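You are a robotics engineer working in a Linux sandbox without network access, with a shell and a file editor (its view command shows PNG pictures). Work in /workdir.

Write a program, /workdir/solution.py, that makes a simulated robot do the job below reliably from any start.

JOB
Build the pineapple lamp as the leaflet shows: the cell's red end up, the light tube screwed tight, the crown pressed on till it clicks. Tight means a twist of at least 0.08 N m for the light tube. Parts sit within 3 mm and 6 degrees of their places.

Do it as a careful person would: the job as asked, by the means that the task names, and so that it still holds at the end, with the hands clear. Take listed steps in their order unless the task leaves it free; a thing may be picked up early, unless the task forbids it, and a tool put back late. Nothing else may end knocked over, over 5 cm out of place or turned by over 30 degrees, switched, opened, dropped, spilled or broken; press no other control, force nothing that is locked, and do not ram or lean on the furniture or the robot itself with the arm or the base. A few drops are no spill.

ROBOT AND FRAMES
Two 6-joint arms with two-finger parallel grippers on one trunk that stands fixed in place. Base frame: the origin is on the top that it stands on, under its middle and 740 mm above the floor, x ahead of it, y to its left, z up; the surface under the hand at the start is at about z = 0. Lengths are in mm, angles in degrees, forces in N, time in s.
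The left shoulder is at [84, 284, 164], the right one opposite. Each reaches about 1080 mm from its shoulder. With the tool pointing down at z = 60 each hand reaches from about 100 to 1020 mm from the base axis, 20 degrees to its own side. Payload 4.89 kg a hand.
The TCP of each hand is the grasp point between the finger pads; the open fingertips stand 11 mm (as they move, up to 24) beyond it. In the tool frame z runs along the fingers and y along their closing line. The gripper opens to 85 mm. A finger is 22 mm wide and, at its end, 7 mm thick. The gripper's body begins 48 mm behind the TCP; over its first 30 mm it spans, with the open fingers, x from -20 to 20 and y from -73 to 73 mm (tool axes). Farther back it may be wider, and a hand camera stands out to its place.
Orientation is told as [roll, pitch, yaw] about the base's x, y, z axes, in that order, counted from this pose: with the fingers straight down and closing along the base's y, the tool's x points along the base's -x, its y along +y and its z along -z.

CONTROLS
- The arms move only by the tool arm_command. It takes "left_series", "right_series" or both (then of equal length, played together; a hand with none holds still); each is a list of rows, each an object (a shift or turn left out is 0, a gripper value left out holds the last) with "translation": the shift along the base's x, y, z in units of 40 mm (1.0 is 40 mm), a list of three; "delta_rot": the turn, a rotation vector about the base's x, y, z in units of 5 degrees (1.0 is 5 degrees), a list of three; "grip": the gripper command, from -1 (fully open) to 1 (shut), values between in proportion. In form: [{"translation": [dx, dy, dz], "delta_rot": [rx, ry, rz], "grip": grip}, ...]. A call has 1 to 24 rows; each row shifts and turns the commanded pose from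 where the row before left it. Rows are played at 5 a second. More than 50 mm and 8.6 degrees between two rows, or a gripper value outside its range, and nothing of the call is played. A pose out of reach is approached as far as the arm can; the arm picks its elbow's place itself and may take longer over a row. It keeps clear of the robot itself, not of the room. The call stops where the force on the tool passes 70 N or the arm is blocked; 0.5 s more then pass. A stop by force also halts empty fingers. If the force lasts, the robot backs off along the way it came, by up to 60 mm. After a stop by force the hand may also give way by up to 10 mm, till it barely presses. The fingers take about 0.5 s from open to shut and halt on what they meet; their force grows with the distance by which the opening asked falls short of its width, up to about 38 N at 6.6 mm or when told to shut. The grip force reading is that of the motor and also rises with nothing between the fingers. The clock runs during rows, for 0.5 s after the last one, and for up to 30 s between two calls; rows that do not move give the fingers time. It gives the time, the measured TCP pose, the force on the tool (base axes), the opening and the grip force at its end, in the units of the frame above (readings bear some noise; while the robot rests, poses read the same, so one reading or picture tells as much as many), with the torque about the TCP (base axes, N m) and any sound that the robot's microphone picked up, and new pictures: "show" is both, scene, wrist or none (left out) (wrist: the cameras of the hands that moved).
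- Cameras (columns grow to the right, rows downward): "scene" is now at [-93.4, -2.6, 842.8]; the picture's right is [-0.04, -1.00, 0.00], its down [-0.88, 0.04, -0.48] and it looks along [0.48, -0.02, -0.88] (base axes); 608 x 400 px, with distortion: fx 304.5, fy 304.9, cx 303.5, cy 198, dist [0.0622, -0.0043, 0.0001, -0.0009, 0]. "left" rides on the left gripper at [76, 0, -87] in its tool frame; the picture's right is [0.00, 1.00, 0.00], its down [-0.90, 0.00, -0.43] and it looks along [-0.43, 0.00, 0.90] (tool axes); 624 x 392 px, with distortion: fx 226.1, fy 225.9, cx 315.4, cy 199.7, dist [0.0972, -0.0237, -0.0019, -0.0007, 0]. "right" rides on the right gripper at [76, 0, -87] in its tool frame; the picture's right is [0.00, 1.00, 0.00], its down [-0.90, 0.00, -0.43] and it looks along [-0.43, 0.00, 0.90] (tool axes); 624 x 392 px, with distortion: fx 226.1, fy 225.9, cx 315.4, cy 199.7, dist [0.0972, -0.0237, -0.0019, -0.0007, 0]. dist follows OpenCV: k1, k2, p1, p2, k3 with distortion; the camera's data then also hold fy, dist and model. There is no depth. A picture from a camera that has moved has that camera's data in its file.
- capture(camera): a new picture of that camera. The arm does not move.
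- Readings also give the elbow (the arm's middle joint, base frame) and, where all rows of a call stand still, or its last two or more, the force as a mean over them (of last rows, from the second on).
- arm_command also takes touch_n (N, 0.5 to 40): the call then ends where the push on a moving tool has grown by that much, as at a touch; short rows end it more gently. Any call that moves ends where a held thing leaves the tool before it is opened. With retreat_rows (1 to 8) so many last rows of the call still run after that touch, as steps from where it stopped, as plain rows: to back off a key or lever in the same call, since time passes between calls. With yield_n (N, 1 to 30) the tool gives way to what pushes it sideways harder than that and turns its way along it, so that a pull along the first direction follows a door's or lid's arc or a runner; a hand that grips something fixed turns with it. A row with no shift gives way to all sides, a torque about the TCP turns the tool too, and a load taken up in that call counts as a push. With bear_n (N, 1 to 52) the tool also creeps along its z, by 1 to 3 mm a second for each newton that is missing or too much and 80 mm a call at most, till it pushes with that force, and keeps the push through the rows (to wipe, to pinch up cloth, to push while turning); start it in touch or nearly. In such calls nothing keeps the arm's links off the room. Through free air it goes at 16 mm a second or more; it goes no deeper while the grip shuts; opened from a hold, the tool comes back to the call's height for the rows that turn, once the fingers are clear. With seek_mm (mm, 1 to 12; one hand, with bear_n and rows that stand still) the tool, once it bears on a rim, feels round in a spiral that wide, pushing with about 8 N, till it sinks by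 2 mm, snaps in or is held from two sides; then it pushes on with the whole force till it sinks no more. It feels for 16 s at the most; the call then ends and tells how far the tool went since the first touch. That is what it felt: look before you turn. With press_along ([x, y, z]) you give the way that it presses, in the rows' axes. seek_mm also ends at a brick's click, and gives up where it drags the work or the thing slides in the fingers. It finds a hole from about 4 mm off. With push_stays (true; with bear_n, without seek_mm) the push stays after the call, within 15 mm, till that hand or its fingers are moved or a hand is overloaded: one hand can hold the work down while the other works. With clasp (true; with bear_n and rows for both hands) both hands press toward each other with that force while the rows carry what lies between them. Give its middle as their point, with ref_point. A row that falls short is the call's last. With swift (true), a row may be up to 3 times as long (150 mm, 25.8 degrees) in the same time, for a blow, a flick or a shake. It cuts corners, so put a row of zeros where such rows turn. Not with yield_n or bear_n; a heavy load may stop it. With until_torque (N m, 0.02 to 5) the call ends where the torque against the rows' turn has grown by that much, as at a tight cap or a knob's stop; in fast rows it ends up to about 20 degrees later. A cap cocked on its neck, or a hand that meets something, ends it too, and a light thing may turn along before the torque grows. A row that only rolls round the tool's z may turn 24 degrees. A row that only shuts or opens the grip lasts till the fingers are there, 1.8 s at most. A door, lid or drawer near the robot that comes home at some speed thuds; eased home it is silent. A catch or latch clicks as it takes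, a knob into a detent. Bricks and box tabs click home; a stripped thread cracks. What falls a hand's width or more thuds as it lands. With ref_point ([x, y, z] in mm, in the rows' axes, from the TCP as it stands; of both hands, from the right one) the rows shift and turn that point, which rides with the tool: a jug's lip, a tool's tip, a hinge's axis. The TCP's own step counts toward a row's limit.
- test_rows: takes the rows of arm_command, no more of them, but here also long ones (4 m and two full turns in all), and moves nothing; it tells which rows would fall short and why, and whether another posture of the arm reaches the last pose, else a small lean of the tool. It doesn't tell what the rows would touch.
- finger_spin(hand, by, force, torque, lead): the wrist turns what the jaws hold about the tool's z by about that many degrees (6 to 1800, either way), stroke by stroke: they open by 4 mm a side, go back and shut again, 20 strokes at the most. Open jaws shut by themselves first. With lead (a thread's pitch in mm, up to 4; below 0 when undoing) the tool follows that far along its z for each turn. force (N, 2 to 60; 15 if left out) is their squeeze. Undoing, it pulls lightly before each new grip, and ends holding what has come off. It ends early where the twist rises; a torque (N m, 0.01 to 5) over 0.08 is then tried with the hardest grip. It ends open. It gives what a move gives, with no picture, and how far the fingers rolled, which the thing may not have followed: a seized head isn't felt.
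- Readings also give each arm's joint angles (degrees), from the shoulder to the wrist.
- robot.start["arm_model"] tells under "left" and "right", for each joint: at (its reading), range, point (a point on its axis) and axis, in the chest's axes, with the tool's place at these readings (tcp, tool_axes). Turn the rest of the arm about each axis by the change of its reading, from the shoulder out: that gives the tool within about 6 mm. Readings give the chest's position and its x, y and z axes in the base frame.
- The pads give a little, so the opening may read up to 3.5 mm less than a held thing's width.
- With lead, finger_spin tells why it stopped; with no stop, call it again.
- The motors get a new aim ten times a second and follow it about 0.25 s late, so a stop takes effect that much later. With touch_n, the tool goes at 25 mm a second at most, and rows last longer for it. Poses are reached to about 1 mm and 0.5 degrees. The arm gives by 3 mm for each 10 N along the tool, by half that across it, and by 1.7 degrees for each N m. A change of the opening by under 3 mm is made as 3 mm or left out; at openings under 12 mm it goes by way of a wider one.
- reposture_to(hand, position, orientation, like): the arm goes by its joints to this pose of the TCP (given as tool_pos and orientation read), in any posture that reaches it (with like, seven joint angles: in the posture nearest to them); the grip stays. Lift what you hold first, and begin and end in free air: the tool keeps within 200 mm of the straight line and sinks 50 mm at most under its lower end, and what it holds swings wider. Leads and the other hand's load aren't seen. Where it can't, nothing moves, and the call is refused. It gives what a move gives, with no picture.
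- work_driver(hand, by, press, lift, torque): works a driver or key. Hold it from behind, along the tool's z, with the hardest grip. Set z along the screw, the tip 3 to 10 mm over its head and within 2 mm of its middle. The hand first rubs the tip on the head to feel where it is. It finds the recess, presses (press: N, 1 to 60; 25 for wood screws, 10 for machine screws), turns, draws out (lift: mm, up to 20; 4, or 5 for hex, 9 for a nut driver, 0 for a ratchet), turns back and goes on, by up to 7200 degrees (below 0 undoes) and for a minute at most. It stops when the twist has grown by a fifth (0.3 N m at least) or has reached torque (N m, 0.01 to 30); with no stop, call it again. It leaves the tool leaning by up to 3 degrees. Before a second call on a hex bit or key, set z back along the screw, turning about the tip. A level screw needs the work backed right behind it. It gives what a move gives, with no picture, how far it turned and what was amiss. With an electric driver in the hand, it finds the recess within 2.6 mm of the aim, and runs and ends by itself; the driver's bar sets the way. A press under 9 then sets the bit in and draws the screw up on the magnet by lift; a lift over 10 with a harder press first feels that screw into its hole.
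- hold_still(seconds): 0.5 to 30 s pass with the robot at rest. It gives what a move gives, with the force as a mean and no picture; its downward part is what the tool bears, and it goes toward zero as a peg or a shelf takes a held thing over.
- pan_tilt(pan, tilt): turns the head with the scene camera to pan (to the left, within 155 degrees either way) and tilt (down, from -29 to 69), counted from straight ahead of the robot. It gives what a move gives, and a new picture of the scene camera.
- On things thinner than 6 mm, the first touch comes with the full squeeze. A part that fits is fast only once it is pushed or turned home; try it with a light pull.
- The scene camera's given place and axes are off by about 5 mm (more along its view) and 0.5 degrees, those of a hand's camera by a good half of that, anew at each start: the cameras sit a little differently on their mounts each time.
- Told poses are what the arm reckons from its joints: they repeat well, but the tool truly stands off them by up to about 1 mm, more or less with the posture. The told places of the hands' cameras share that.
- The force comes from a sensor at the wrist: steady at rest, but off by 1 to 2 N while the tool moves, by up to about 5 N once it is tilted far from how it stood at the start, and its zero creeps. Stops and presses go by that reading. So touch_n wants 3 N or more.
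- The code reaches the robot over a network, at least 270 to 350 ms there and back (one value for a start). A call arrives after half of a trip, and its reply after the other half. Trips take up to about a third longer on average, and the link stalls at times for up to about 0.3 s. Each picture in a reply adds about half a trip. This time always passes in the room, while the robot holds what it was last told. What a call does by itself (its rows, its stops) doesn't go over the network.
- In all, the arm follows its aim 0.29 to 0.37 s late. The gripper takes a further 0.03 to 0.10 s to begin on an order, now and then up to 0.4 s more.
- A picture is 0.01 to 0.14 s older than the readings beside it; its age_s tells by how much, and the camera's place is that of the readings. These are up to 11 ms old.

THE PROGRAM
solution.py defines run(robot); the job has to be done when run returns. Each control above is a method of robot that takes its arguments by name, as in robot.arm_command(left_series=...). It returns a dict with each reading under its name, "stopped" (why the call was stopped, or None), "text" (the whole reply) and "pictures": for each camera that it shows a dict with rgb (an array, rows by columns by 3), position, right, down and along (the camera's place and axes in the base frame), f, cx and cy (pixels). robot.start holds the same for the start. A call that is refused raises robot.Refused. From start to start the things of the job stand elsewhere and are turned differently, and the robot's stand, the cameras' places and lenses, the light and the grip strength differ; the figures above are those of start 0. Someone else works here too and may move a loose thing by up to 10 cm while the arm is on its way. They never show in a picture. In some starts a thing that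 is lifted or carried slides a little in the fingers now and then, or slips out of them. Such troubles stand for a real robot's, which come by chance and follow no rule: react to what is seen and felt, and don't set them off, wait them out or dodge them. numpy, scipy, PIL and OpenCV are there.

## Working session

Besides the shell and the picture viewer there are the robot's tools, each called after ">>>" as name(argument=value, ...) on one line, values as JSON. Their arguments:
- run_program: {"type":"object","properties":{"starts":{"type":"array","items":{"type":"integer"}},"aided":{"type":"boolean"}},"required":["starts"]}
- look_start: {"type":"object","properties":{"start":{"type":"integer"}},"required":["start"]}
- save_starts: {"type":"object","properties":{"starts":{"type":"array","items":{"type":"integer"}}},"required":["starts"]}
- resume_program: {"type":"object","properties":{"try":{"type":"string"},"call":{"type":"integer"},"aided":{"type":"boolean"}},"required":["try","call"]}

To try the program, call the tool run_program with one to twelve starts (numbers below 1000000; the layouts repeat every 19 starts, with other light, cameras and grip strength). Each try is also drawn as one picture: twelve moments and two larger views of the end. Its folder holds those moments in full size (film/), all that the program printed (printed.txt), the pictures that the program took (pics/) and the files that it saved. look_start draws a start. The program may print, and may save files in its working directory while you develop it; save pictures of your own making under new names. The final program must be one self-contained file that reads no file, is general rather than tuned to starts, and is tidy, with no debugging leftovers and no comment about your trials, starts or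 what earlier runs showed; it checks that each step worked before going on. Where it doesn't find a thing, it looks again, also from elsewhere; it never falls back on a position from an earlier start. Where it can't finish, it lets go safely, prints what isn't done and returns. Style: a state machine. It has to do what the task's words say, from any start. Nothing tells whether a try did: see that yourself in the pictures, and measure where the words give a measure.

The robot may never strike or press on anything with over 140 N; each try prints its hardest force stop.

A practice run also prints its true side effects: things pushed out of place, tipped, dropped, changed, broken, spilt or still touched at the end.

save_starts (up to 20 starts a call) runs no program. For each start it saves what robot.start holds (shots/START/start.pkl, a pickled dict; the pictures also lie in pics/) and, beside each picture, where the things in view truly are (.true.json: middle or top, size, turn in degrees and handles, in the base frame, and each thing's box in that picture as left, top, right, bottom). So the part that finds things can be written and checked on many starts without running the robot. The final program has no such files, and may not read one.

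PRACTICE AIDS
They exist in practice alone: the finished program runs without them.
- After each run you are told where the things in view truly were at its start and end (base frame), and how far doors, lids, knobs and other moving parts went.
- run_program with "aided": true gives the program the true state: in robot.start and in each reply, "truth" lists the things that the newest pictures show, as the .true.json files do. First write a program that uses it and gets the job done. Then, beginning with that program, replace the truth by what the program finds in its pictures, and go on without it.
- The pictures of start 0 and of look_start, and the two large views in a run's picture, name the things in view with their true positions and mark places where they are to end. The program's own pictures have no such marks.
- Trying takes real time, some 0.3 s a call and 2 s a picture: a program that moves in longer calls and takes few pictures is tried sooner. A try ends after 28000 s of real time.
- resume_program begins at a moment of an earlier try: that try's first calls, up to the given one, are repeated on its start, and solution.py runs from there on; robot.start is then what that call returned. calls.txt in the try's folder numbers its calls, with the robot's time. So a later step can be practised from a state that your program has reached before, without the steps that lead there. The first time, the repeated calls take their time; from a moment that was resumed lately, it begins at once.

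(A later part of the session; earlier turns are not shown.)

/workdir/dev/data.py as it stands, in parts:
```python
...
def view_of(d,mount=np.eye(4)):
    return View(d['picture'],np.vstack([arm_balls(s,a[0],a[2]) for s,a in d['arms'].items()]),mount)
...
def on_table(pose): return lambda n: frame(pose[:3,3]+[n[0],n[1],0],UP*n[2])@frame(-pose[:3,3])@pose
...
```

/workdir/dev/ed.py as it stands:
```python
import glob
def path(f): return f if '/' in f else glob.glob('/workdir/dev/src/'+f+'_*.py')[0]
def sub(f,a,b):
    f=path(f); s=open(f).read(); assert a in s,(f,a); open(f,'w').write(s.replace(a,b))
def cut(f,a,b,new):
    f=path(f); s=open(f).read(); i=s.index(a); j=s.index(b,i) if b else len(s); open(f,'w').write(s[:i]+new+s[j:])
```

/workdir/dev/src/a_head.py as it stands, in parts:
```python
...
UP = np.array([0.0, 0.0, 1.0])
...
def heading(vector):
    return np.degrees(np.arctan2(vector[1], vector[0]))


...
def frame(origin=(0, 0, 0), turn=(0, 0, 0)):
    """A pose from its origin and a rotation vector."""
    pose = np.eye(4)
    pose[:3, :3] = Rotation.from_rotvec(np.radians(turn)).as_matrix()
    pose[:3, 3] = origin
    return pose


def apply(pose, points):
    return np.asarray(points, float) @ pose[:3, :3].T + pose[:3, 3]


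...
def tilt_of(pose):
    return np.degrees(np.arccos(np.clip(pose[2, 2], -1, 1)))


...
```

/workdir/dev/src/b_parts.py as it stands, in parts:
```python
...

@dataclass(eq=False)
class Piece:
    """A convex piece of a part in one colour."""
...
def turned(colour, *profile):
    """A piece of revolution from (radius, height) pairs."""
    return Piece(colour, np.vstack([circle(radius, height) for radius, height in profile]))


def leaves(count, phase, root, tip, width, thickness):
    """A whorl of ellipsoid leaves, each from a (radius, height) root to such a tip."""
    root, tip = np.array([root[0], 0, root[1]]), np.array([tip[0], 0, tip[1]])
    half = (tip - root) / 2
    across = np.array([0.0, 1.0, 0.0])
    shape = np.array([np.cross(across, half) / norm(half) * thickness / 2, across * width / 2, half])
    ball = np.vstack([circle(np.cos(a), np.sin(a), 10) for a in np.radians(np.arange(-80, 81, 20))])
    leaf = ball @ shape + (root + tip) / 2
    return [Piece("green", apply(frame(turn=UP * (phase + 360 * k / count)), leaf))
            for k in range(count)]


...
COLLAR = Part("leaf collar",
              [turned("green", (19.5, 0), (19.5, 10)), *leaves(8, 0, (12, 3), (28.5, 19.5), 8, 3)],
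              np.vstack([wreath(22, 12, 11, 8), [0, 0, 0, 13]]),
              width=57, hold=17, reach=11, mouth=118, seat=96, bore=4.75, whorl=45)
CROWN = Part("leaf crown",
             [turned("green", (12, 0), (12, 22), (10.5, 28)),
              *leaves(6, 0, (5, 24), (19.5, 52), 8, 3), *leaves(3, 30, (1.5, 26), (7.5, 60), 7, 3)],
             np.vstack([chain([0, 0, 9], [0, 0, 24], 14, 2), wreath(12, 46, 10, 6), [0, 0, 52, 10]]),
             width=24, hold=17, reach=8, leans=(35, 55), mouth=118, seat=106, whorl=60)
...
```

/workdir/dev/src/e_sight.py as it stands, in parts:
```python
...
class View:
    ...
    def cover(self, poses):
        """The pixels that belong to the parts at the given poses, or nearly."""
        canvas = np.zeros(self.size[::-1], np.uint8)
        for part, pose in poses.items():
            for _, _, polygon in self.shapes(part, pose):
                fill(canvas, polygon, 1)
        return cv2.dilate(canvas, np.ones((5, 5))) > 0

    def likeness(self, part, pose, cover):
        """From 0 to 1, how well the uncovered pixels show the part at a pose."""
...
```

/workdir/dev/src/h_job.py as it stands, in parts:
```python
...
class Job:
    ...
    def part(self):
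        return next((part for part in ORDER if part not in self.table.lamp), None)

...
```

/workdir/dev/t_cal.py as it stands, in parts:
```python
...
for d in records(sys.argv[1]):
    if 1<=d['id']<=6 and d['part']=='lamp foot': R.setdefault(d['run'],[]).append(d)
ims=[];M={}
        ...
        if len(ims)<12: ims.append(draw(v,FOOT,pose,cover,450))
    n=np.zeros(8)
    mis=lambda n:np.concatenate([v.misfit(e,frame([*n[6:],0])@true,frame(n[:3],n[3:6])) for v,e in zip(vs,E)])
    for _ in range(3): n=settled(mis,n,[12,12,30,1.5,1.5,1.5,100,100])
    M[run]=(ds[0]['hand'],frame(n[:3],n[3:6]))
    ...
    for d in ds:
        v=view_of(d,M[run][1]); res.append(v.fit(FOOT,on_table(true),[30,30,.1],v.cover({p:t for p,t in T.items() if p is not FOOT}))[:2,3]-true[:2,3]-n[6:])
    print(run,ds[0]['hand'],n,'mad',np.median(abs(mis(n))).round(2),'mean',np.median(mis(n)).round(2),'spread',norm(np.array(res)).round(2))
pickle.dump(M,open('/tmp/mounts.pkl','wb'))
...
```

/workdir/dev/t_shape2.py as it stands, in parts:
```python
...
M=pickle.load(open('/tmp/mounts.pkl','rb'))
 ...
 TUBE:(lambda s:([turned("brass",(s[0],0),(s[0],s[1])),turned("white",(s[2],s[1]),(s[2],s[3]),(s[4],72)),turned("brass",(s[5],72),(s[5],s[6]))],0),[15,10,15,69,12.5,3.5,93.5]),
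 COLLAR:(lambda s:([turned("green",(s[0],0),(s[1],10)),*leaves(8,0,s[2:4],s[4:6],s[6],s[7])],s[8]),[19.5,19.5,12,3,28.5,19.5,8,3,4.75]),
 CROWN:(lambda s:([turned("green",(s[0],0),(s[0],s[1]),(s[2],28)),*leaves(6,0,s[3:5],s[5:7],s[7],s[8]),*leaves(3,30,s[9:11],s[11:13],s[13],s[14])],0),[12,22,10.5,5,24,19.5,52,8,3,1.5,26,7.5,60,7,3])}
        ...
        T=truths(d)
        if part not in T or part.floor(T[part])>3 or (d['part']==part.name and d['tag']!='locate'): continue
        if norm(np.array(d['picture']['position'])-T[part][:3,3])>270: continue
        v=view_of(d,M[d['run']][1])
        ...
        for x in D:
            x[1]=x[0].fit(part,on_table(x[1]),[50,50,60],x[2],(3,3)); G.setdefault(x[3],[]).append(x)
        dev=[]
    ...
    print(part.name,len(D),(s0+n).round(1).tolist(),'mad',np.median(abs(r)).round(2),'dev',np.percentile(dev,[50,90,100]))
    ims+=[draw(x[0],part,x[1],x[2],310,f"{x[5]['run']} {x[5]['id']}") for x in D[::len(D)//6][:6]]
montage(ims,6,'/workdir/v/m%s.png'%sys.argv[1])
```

View /workdir/v/mCELL.png

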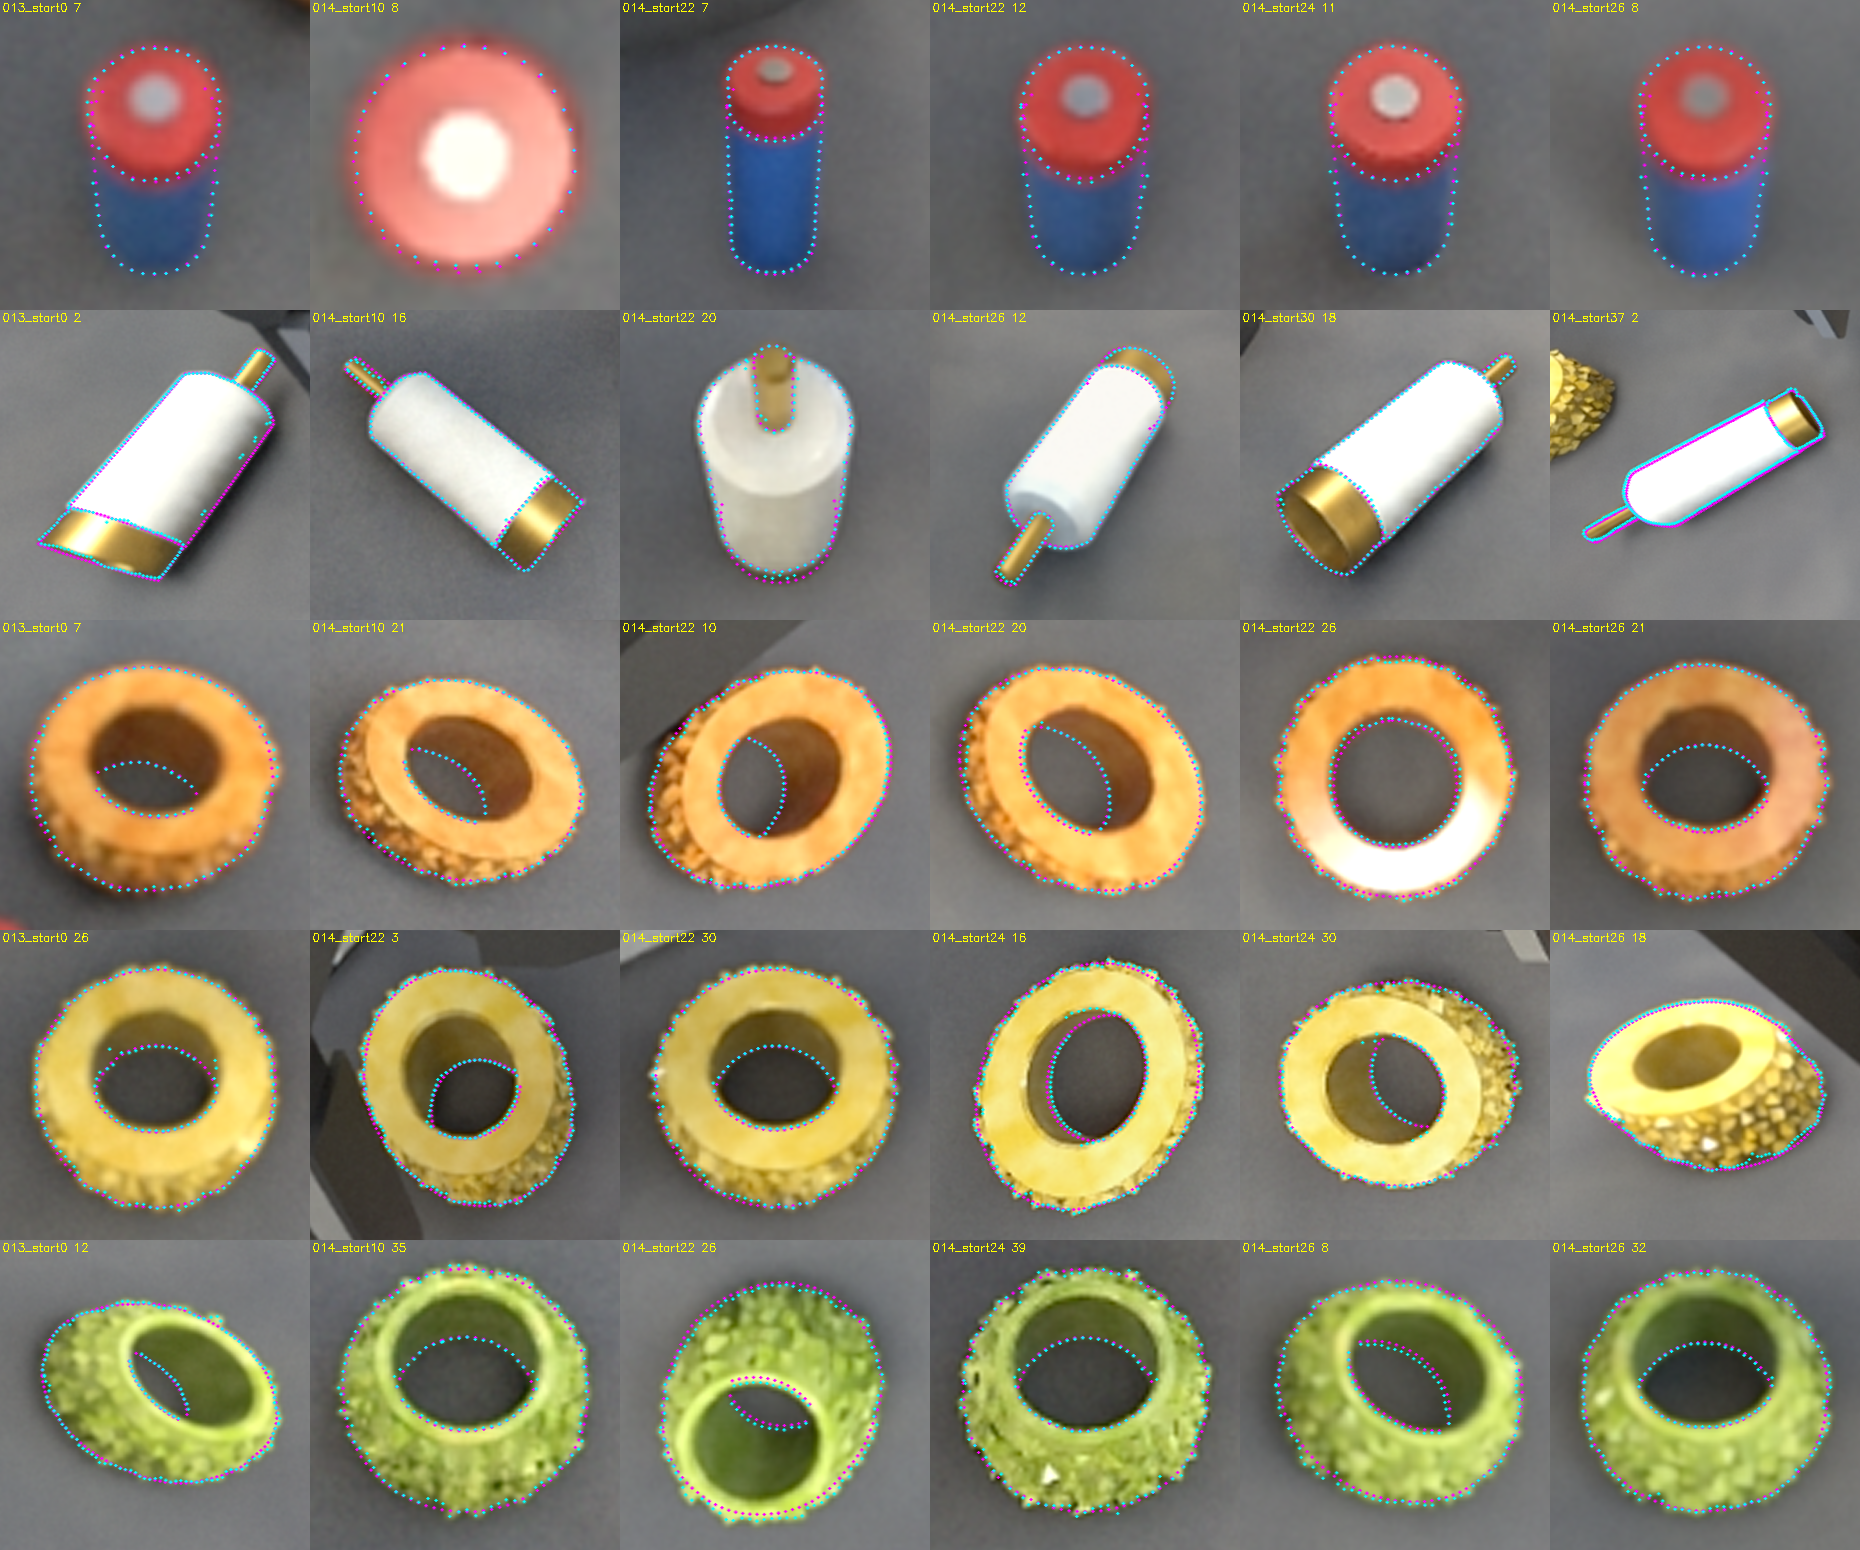

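View /workdir/v/mCOLLAR.png

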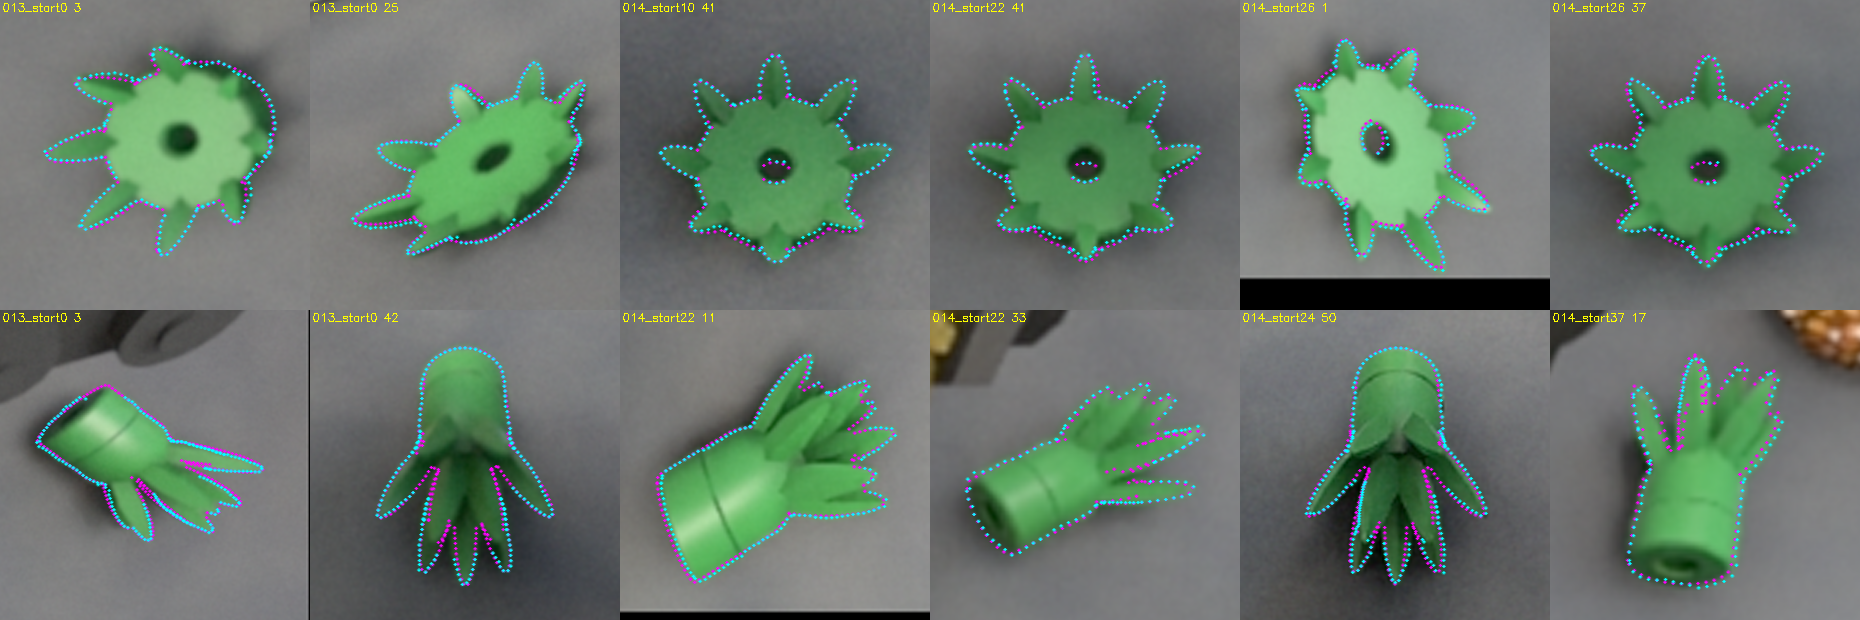

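```bash
cd /workdir/dev && export OMP_NUM_THREADS=1 && python - <<'E'
from ed import *
sub('./t_cal.py','n=np.zeros(8)','n=np.zeros(9)')
sub('./t_cal.py','frame([*n[6:],0])','frame(n[6:])')
sub('./t_cal.py','1.5,100,100]','1.5,100,100,10]')
sub('./t_cal.py','on_table(true),[30,30,.1]','on_table(frame(n[6:])@true),[30,30,.1]')
sub('./t_cal.py','-n[6:])','-n[6:8])')
sub('./t_cal.py',"frame(n[:3],n[3:6]))\n    res","frame(n[:3],n[3:6]),n[8])\n    res")
sub('./t_cal.py',"'spread'","[d['picture'].get('age_s') for d in ds],'spread'")
E
python t_cal.py '01[34]*'; grep -n -A12 CALIBRATE /workdir/runs/014_start26/log.txt | cut -c1-150
```

```text
013_start0 left [ 0.77  2.73  4.82  0.3   0.02  0.06  0.13 -0.42  0.03] mad 0.15 mean 0.01 [0.023, 0.028, 0.027, 0.016, 0.014, 0.039] spread [0.12 0.12 0.08 0.19 0.62 0.  ]
014_start10 left [ 2.71 -0.75 -4.71 -0.22  0.13 -0.03  0.21 -0.09  0.11] mad 0.18 mean -0.0 [0.104, 0.093, 0.111, 0.1, 0.091, 0.108] spread [0.24 0.1  0.09 0.13 0.44 0.12]
014_start22 left [ 1.99 -2.37  2.12 -0.22  0.23 -0.41  0.47  0.3   0.4 ] mad 0.14 mean -0.02 [0.029, 0.029, 0.025, 0.054, 0.034, 0.023] spread [0.1  0.09 0.14 0.15 0.54 0.16]
014_start24 left [ 2.1  -1.39  2.7   0.23 -0.07  0.04  0.62  0.36 -0.03] mad 0.16 mean 0.01 [0.07, 0.07, 0.072, 0.085, 0.09, 0.093] spread [0.07 0.11 0.08 0.14 0.78 0.06]
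014_start26 left [ 2.25  0.63  4.87  0.4  -0.41  0.12  1.5  -0.77  0.6 ] mad 0.19 mean 0.01 [0.052, 0.051, 0.034, 0.033, 0.049, 0.025] spread [0.27 0.21 0.11 0.15 1.07 0.1 ]
014_start30 left [-0.59  0.99 -2.48  0.06  0.28 -0.29  0.11 -0.    0.16] mad 0.2 mean -0.02 [0.027, 0.038, 0.036, 0.02, 0.048, 0.017] spread [0.08 0.19 0.11 0.17 0.62 0.32]
014_start37 left [ 2.53 -0.82 -6.48  0.08 -0.11  0.27  0.3  -0.26 -0.02] mad 0.14 mean -0.0 [0.042, 0.044, 0.046, 0.035, 0.053, 0.029] spread [0.03 0.08 0.11 0.13 0.48 0.14]
16:== CALIBRATE cell cpu 1
17-   7 t20 l n23 [296.8, 126.3, 156.6] [0.2, 0.0, -30.1] F [-0.6, 0.0, 0.4] T [-0.01, -0.1, 0.03] o 85.2 0.0  
18-   10 t24 l n14 [297.2, 125.8, 76.1] [-0.1, 0.0, -135.0] F [-0.2, -0.1, 0.5] T [0.0, -0.01, 0.01] o 85.2 0.2  
19-   13 t30 l n15 [331.7, 106.6, 85.7] [0.0, 30.2, -30.0] F [-0.6, -1.0, -0.9] T [0.09, 0.0, -0.06] o 85.2 0.1  
20-   16 t35 l n15 [297.1, 125.5, 75.7] [0.1, -0.1, 74.9] F [0.7, -0.8, -0.7] T [0.12, 0.08, 0.03] o 85.2 0.1  
21-   19 t40 l n15 [270.6, 141.3, 101.2] [0.1, -20.0, -30.2] F [0.2, -0.1, 0.0] T [0.03, 0.0, 0.01] o 85.2 0.0  
22-   22 t46 l n22 [298.2, 126.5, 75.9] [-0.1, 0.2, 164.9] F [0.5, 0.2, -0.5] T [-0.03, 0.08, 0.01] o 85.2 0.1  
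23-== FIND cell cpu 2
24-   25 t53 l n24 [331.6, 320.9, 121.4] [-0.2, -0.1, -1.3] F [-0.2, -0.2, -0.1] T [0.04, -0.03, 0.02] o 85.2 0.1  
25-   26 t54 l n3 [334.8, 337.0, 124.9] [-0.2, 0.1, 14.8] F [0.4, -0.6, -0.3] T [0.08, 0.04, 0.02] o 85.2 0.1  
26-== PICK cell cpu 2
27-   28 t57 l n1 [334.8, 336.9, 124.9] [-0.2, 0.1, 15.1] F [-0.1, -0.6, -0.7] T [0.08, -0.01, 0.02] o 32.4 0.0  
28-   30 t58 l n2 [334.4, 336.9, 120.8] [-0.2, 0.1, 15.1] F [0.4, -0.2, 0.7] T [0.02, 0.06, 0.02] o 32.4 0.1  
```

```bash
cd /workdir/dev && export OMP_NUM_THREADS=1 && python - <<'E'
from ed import *
sub('./t_cal.py','100,100,10]','100,100,.01]')
sub('./t_cal.py',"1<=d['id']<=6 and","d['id'] in (1,2,3,4,6) and")
cut('b','def leaves(','@dataclass(eq=False)\nclass Part','''def leaves(count, phase, root, tip, radii):
    """A whorl of spindle leaves from a (radius, height) root to such a tip, with evenly spaced radii."""
    out, up = np.subtract(tip, root)
    spindle = turned("green", *zip(radii, np.linspace(0, np.hypot(out, up), len(radii)))).points[::6]
    leaf = apply(frame([root[0], 0, root[1]], [0, heading([up, out]), 0]), spindle)
    return [Piece("green", apply(frame(turn=UP * (phase + 360 * k / count)), leaf)) for k in range(count)]


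''')
cut('./t_shape2.py',' COLLAR:(','ims=[]',''' COLLAR:(lambda s:([turned("green",(s[0],0),(s[1],10)),*leaves(8,0,(s[2],6),s[3:5],s[5:9])],s[9]),[19.2,19.7,15,28,18,3.2,3.4,2.4,.8,5]),
 CROWN:(lambda s:([turned("green",(s[0],0),(s[0],s[1]),(s[2],28)),*leaves(6,0,(s[3],24),s[4:6],s[6:10]),*leaves(3,30,(s[10],28),s[11:13],s[13:17])],0),[12,22,10,6,18.5,51,2.5,3.3,2.6,.8,2,7,60,2.5,3.2,2.5,.8])}
''')
sub('./t_shape2.py',"        if part not in T or part.floor","""        if d['part']==part.name and d['tag']=='taken':
            v=view_of(d,M[d['run']][1]); tool=d['arms'][d['hand']][1]; H=np.linalg.inv(tool)@T[part]; H[1,3]=0
            pose=max((tool@H@frame(turn=UP*a) for a in range(0,120,6)),key=lambda p:v.likeness(part,p,v.cover({})))
            D.append([v,pose,v.cover({}),(d['run'],d['id']),tool,d]); continue
        if part not in T or part.floor""")
sub('./t_shape2.py',"x[1]=x[0].fit(part,on_table(x[1]),[50,50,60],x[2],(3,3));","x[1]=x[0].fit(part,on_table(x[1]),[50,50,60],x[2],(3,3)) if x[5]['tag']!='taken' or x[5]['part']!=part.name else x[0].fit(part,lambda n:x[4]@frame(n[:3],n[3:])@np.linalg.inv(x[4])@x[1],[1,1,1,5,5,5],x[2],(3,3));")
sub('./t_shape2.py',"D[::len(D)//6][:6]]","([x for x in D if x[5]['tag']=='taken' and x[5]['part']==part.name]+D)[:6]]")
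sub('./t_shape2.py',">270: continue",">270 or abs(tilt_of(T[part]))<9 and part is CROWN: continue")
E
python t_cal.py '01[34]*' | cut -c1-20,150-; (python t_shape2.py CELL TUBE ORANGE YELLOW GREEN & python t_shape2.py COLLAR CROWN; wait); python -c "
import cv2,numpy as np
cv2.imwrite('/workdir/v/m.png',cv2.resize(np.vstack([cv2.imread('/workdir/v/m%s.png'%n) for n in('CELL','COLLAR')]),None,fx=.8,fy=.8,interpolation=cv2.INTER_AREA))"
```

```text
Traceback (most recent call last):
  File "/workdir/dev/t_cal.py", line 1, in <module>
    exec(open('/workdir/dev/data.py').read())
    ~~~~^^^^^^^^^^^^^^^^^^^^^^^^^^^^^^^^^^^^^
  File "<string>", line 3, in <module>
  File "/workdir/dev/src/b_parts.py", line 76, in <module>
    [turned("green", (19.5, 0), (19.5, 10)), *leaves(8, 0, (12, 3), (28.5, 19.5), 8, 3)],
                                              ~~~~~~^^^^^^^^^^^^^^^^^^^^^^^^^^^^^^^^^^^
TypeError: leaves() takes 5 positional arguments but 6 were given
Traceback (most recent call last):
  File "/workdir/dev/t_shape2.py", line 1, in <module>
    exec(open('/workdir/dev/data.py').read())
    ~~~~^^^^^^^^^^^^^^^^^^^^^^^^^^^^^^^^^^^^^
  File "<string>", line 3, in <module>
  File "/workdir/dev/src/b_parts.py", line 76, in <module>
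    [turned("green", (19.5, 0), (19.5, 10)), *leaves(8, 0, (12, 3), (28.5, 19.5), 8, 3)],
                                              ~~~~~~^^^^^^^^^^^^^^^^^^^^^^^^^^^^^^^^^^^
TypeError: leaves() takes 5 positional arguments but 6 were given
Traceback (most recent call last):
  File "/workdir/dev/t_shape2.py", line 1, in <module>
    exec(open('/workdir/dev/data.py').read())
    ~~~~^^^^^^^^^^^^^^^^^^^^^^^^^^^^^^^^^^^^^
  File "<string>", line 3, in <module>
  File "/workdir/dev/src/b_parts.py", line 76, in <module>
    [turned("green", (19.5, 0), (19.5, 10)), *leaves(8, 0, (12, 3), (28.5, 19.5), 8, 3)],
                                              ~~~~~~^^^^^^^^^^^^^^^^^^^^^^^^^^^^^^^^^^^
TypeError: leaves() takes 5 positional arguments but 6 were given
```

View /workdir/v/m.png

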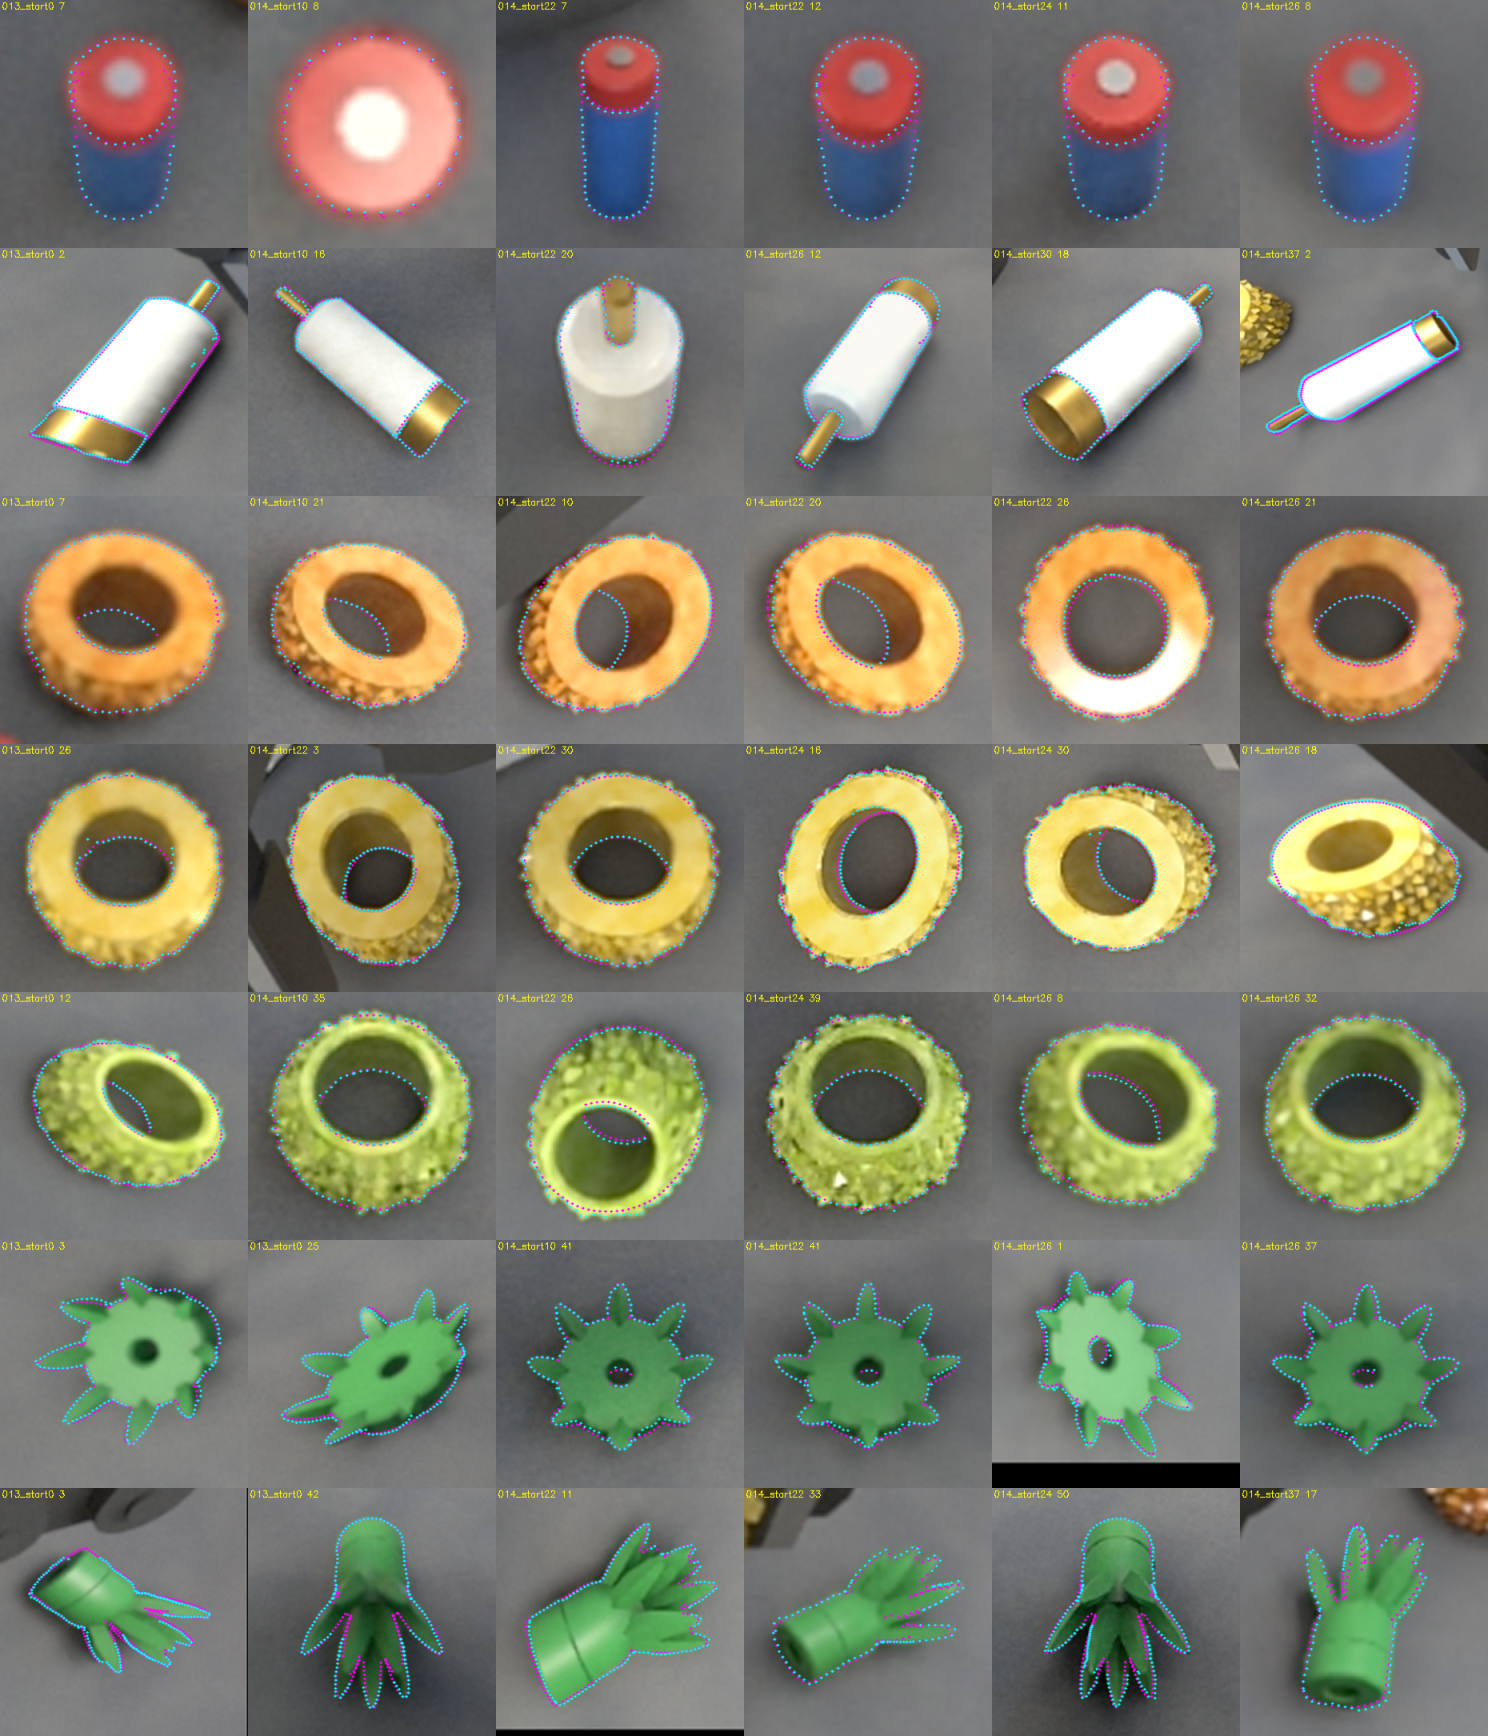

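```bash
cd /workdir/dev && export OMP_NUM_THREADS=1 && python - <<'E'
from ed import *
sub('b','(12, 3), (28.5, 19.5), 8, 3)','(15, 6), (28, 18), (3.2, 3.4, 2.4, 0.8))')
sub('b','(19.5, 52), 8, 3)','(18.5, 51), (2.5, 3.3, 2.6, 0.8))')
sub('b','(7.5, 60), 7, 3)','(7, 60), (2.5, 3.3, 2.6, 0.8))')
E
python t_cal.py '01[34]*' | cut -c1-20,150-; (python t_shape2.py CELL TUBE ORANGE YELLOW GREEN & python t_shape2.py COLLAR CROWN; wait)
```

```text
013_start0 left [ 0.0.14 0.01]
014_start10 left [ 20.09 0.12]
014_start22 left [ 214 0.14 0.16]
014_start24 left [ 2 0.11 0.05]
014_start26 left [ 24 0.01 0.1 ]
014_start30 left [-0 0.2  0.31]
014_start37 left [ 21 0.13 0.14]
cell 31 [9.0, 40.3, 8.5, 48.0] mad 0.27 dev [0.51 0.89 0.99]
light tube 55 [14.6, 12.3, 14.9, 68.5, 11.6, 3.5, 93.5] mad 0.35 dev [0.33 1.17 1.47]
orange ring 30 [19.4, 24.3, 27.6, 28.0, 26.2, 16.3] mad 0.45 dev [0.22 0.39 0.49]
yellow ring 31 [26.7, 28.9, 29.0, 28.7, 26.1, 16.2] mad 0.48 dev [0.48 0.98 3.67]
green ring 46 [25.5, 27.7, 27.0, 24.2, 19.3, 16.2] mad 0.56 dev [0.35 1.01 2.74]
leaf collar 41 [19.3, 19.5, 14.9, 27.4, 17.6, 1.9, 3.8, 3.3, 0.9, 5.1] mad 0.41 dev [0.32 0.7  1.72]
leaf crown 40 [11.6, 21.8, 10.0, 5.3, 18.8, 51.3, 2.5, 3.6, 2.9, 0.3, 2.1, 6.9, 59.4, 1.4, 3.2, 3.1, 1.1] mad 0.42 dev [0.34 0.85 1.29]
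```

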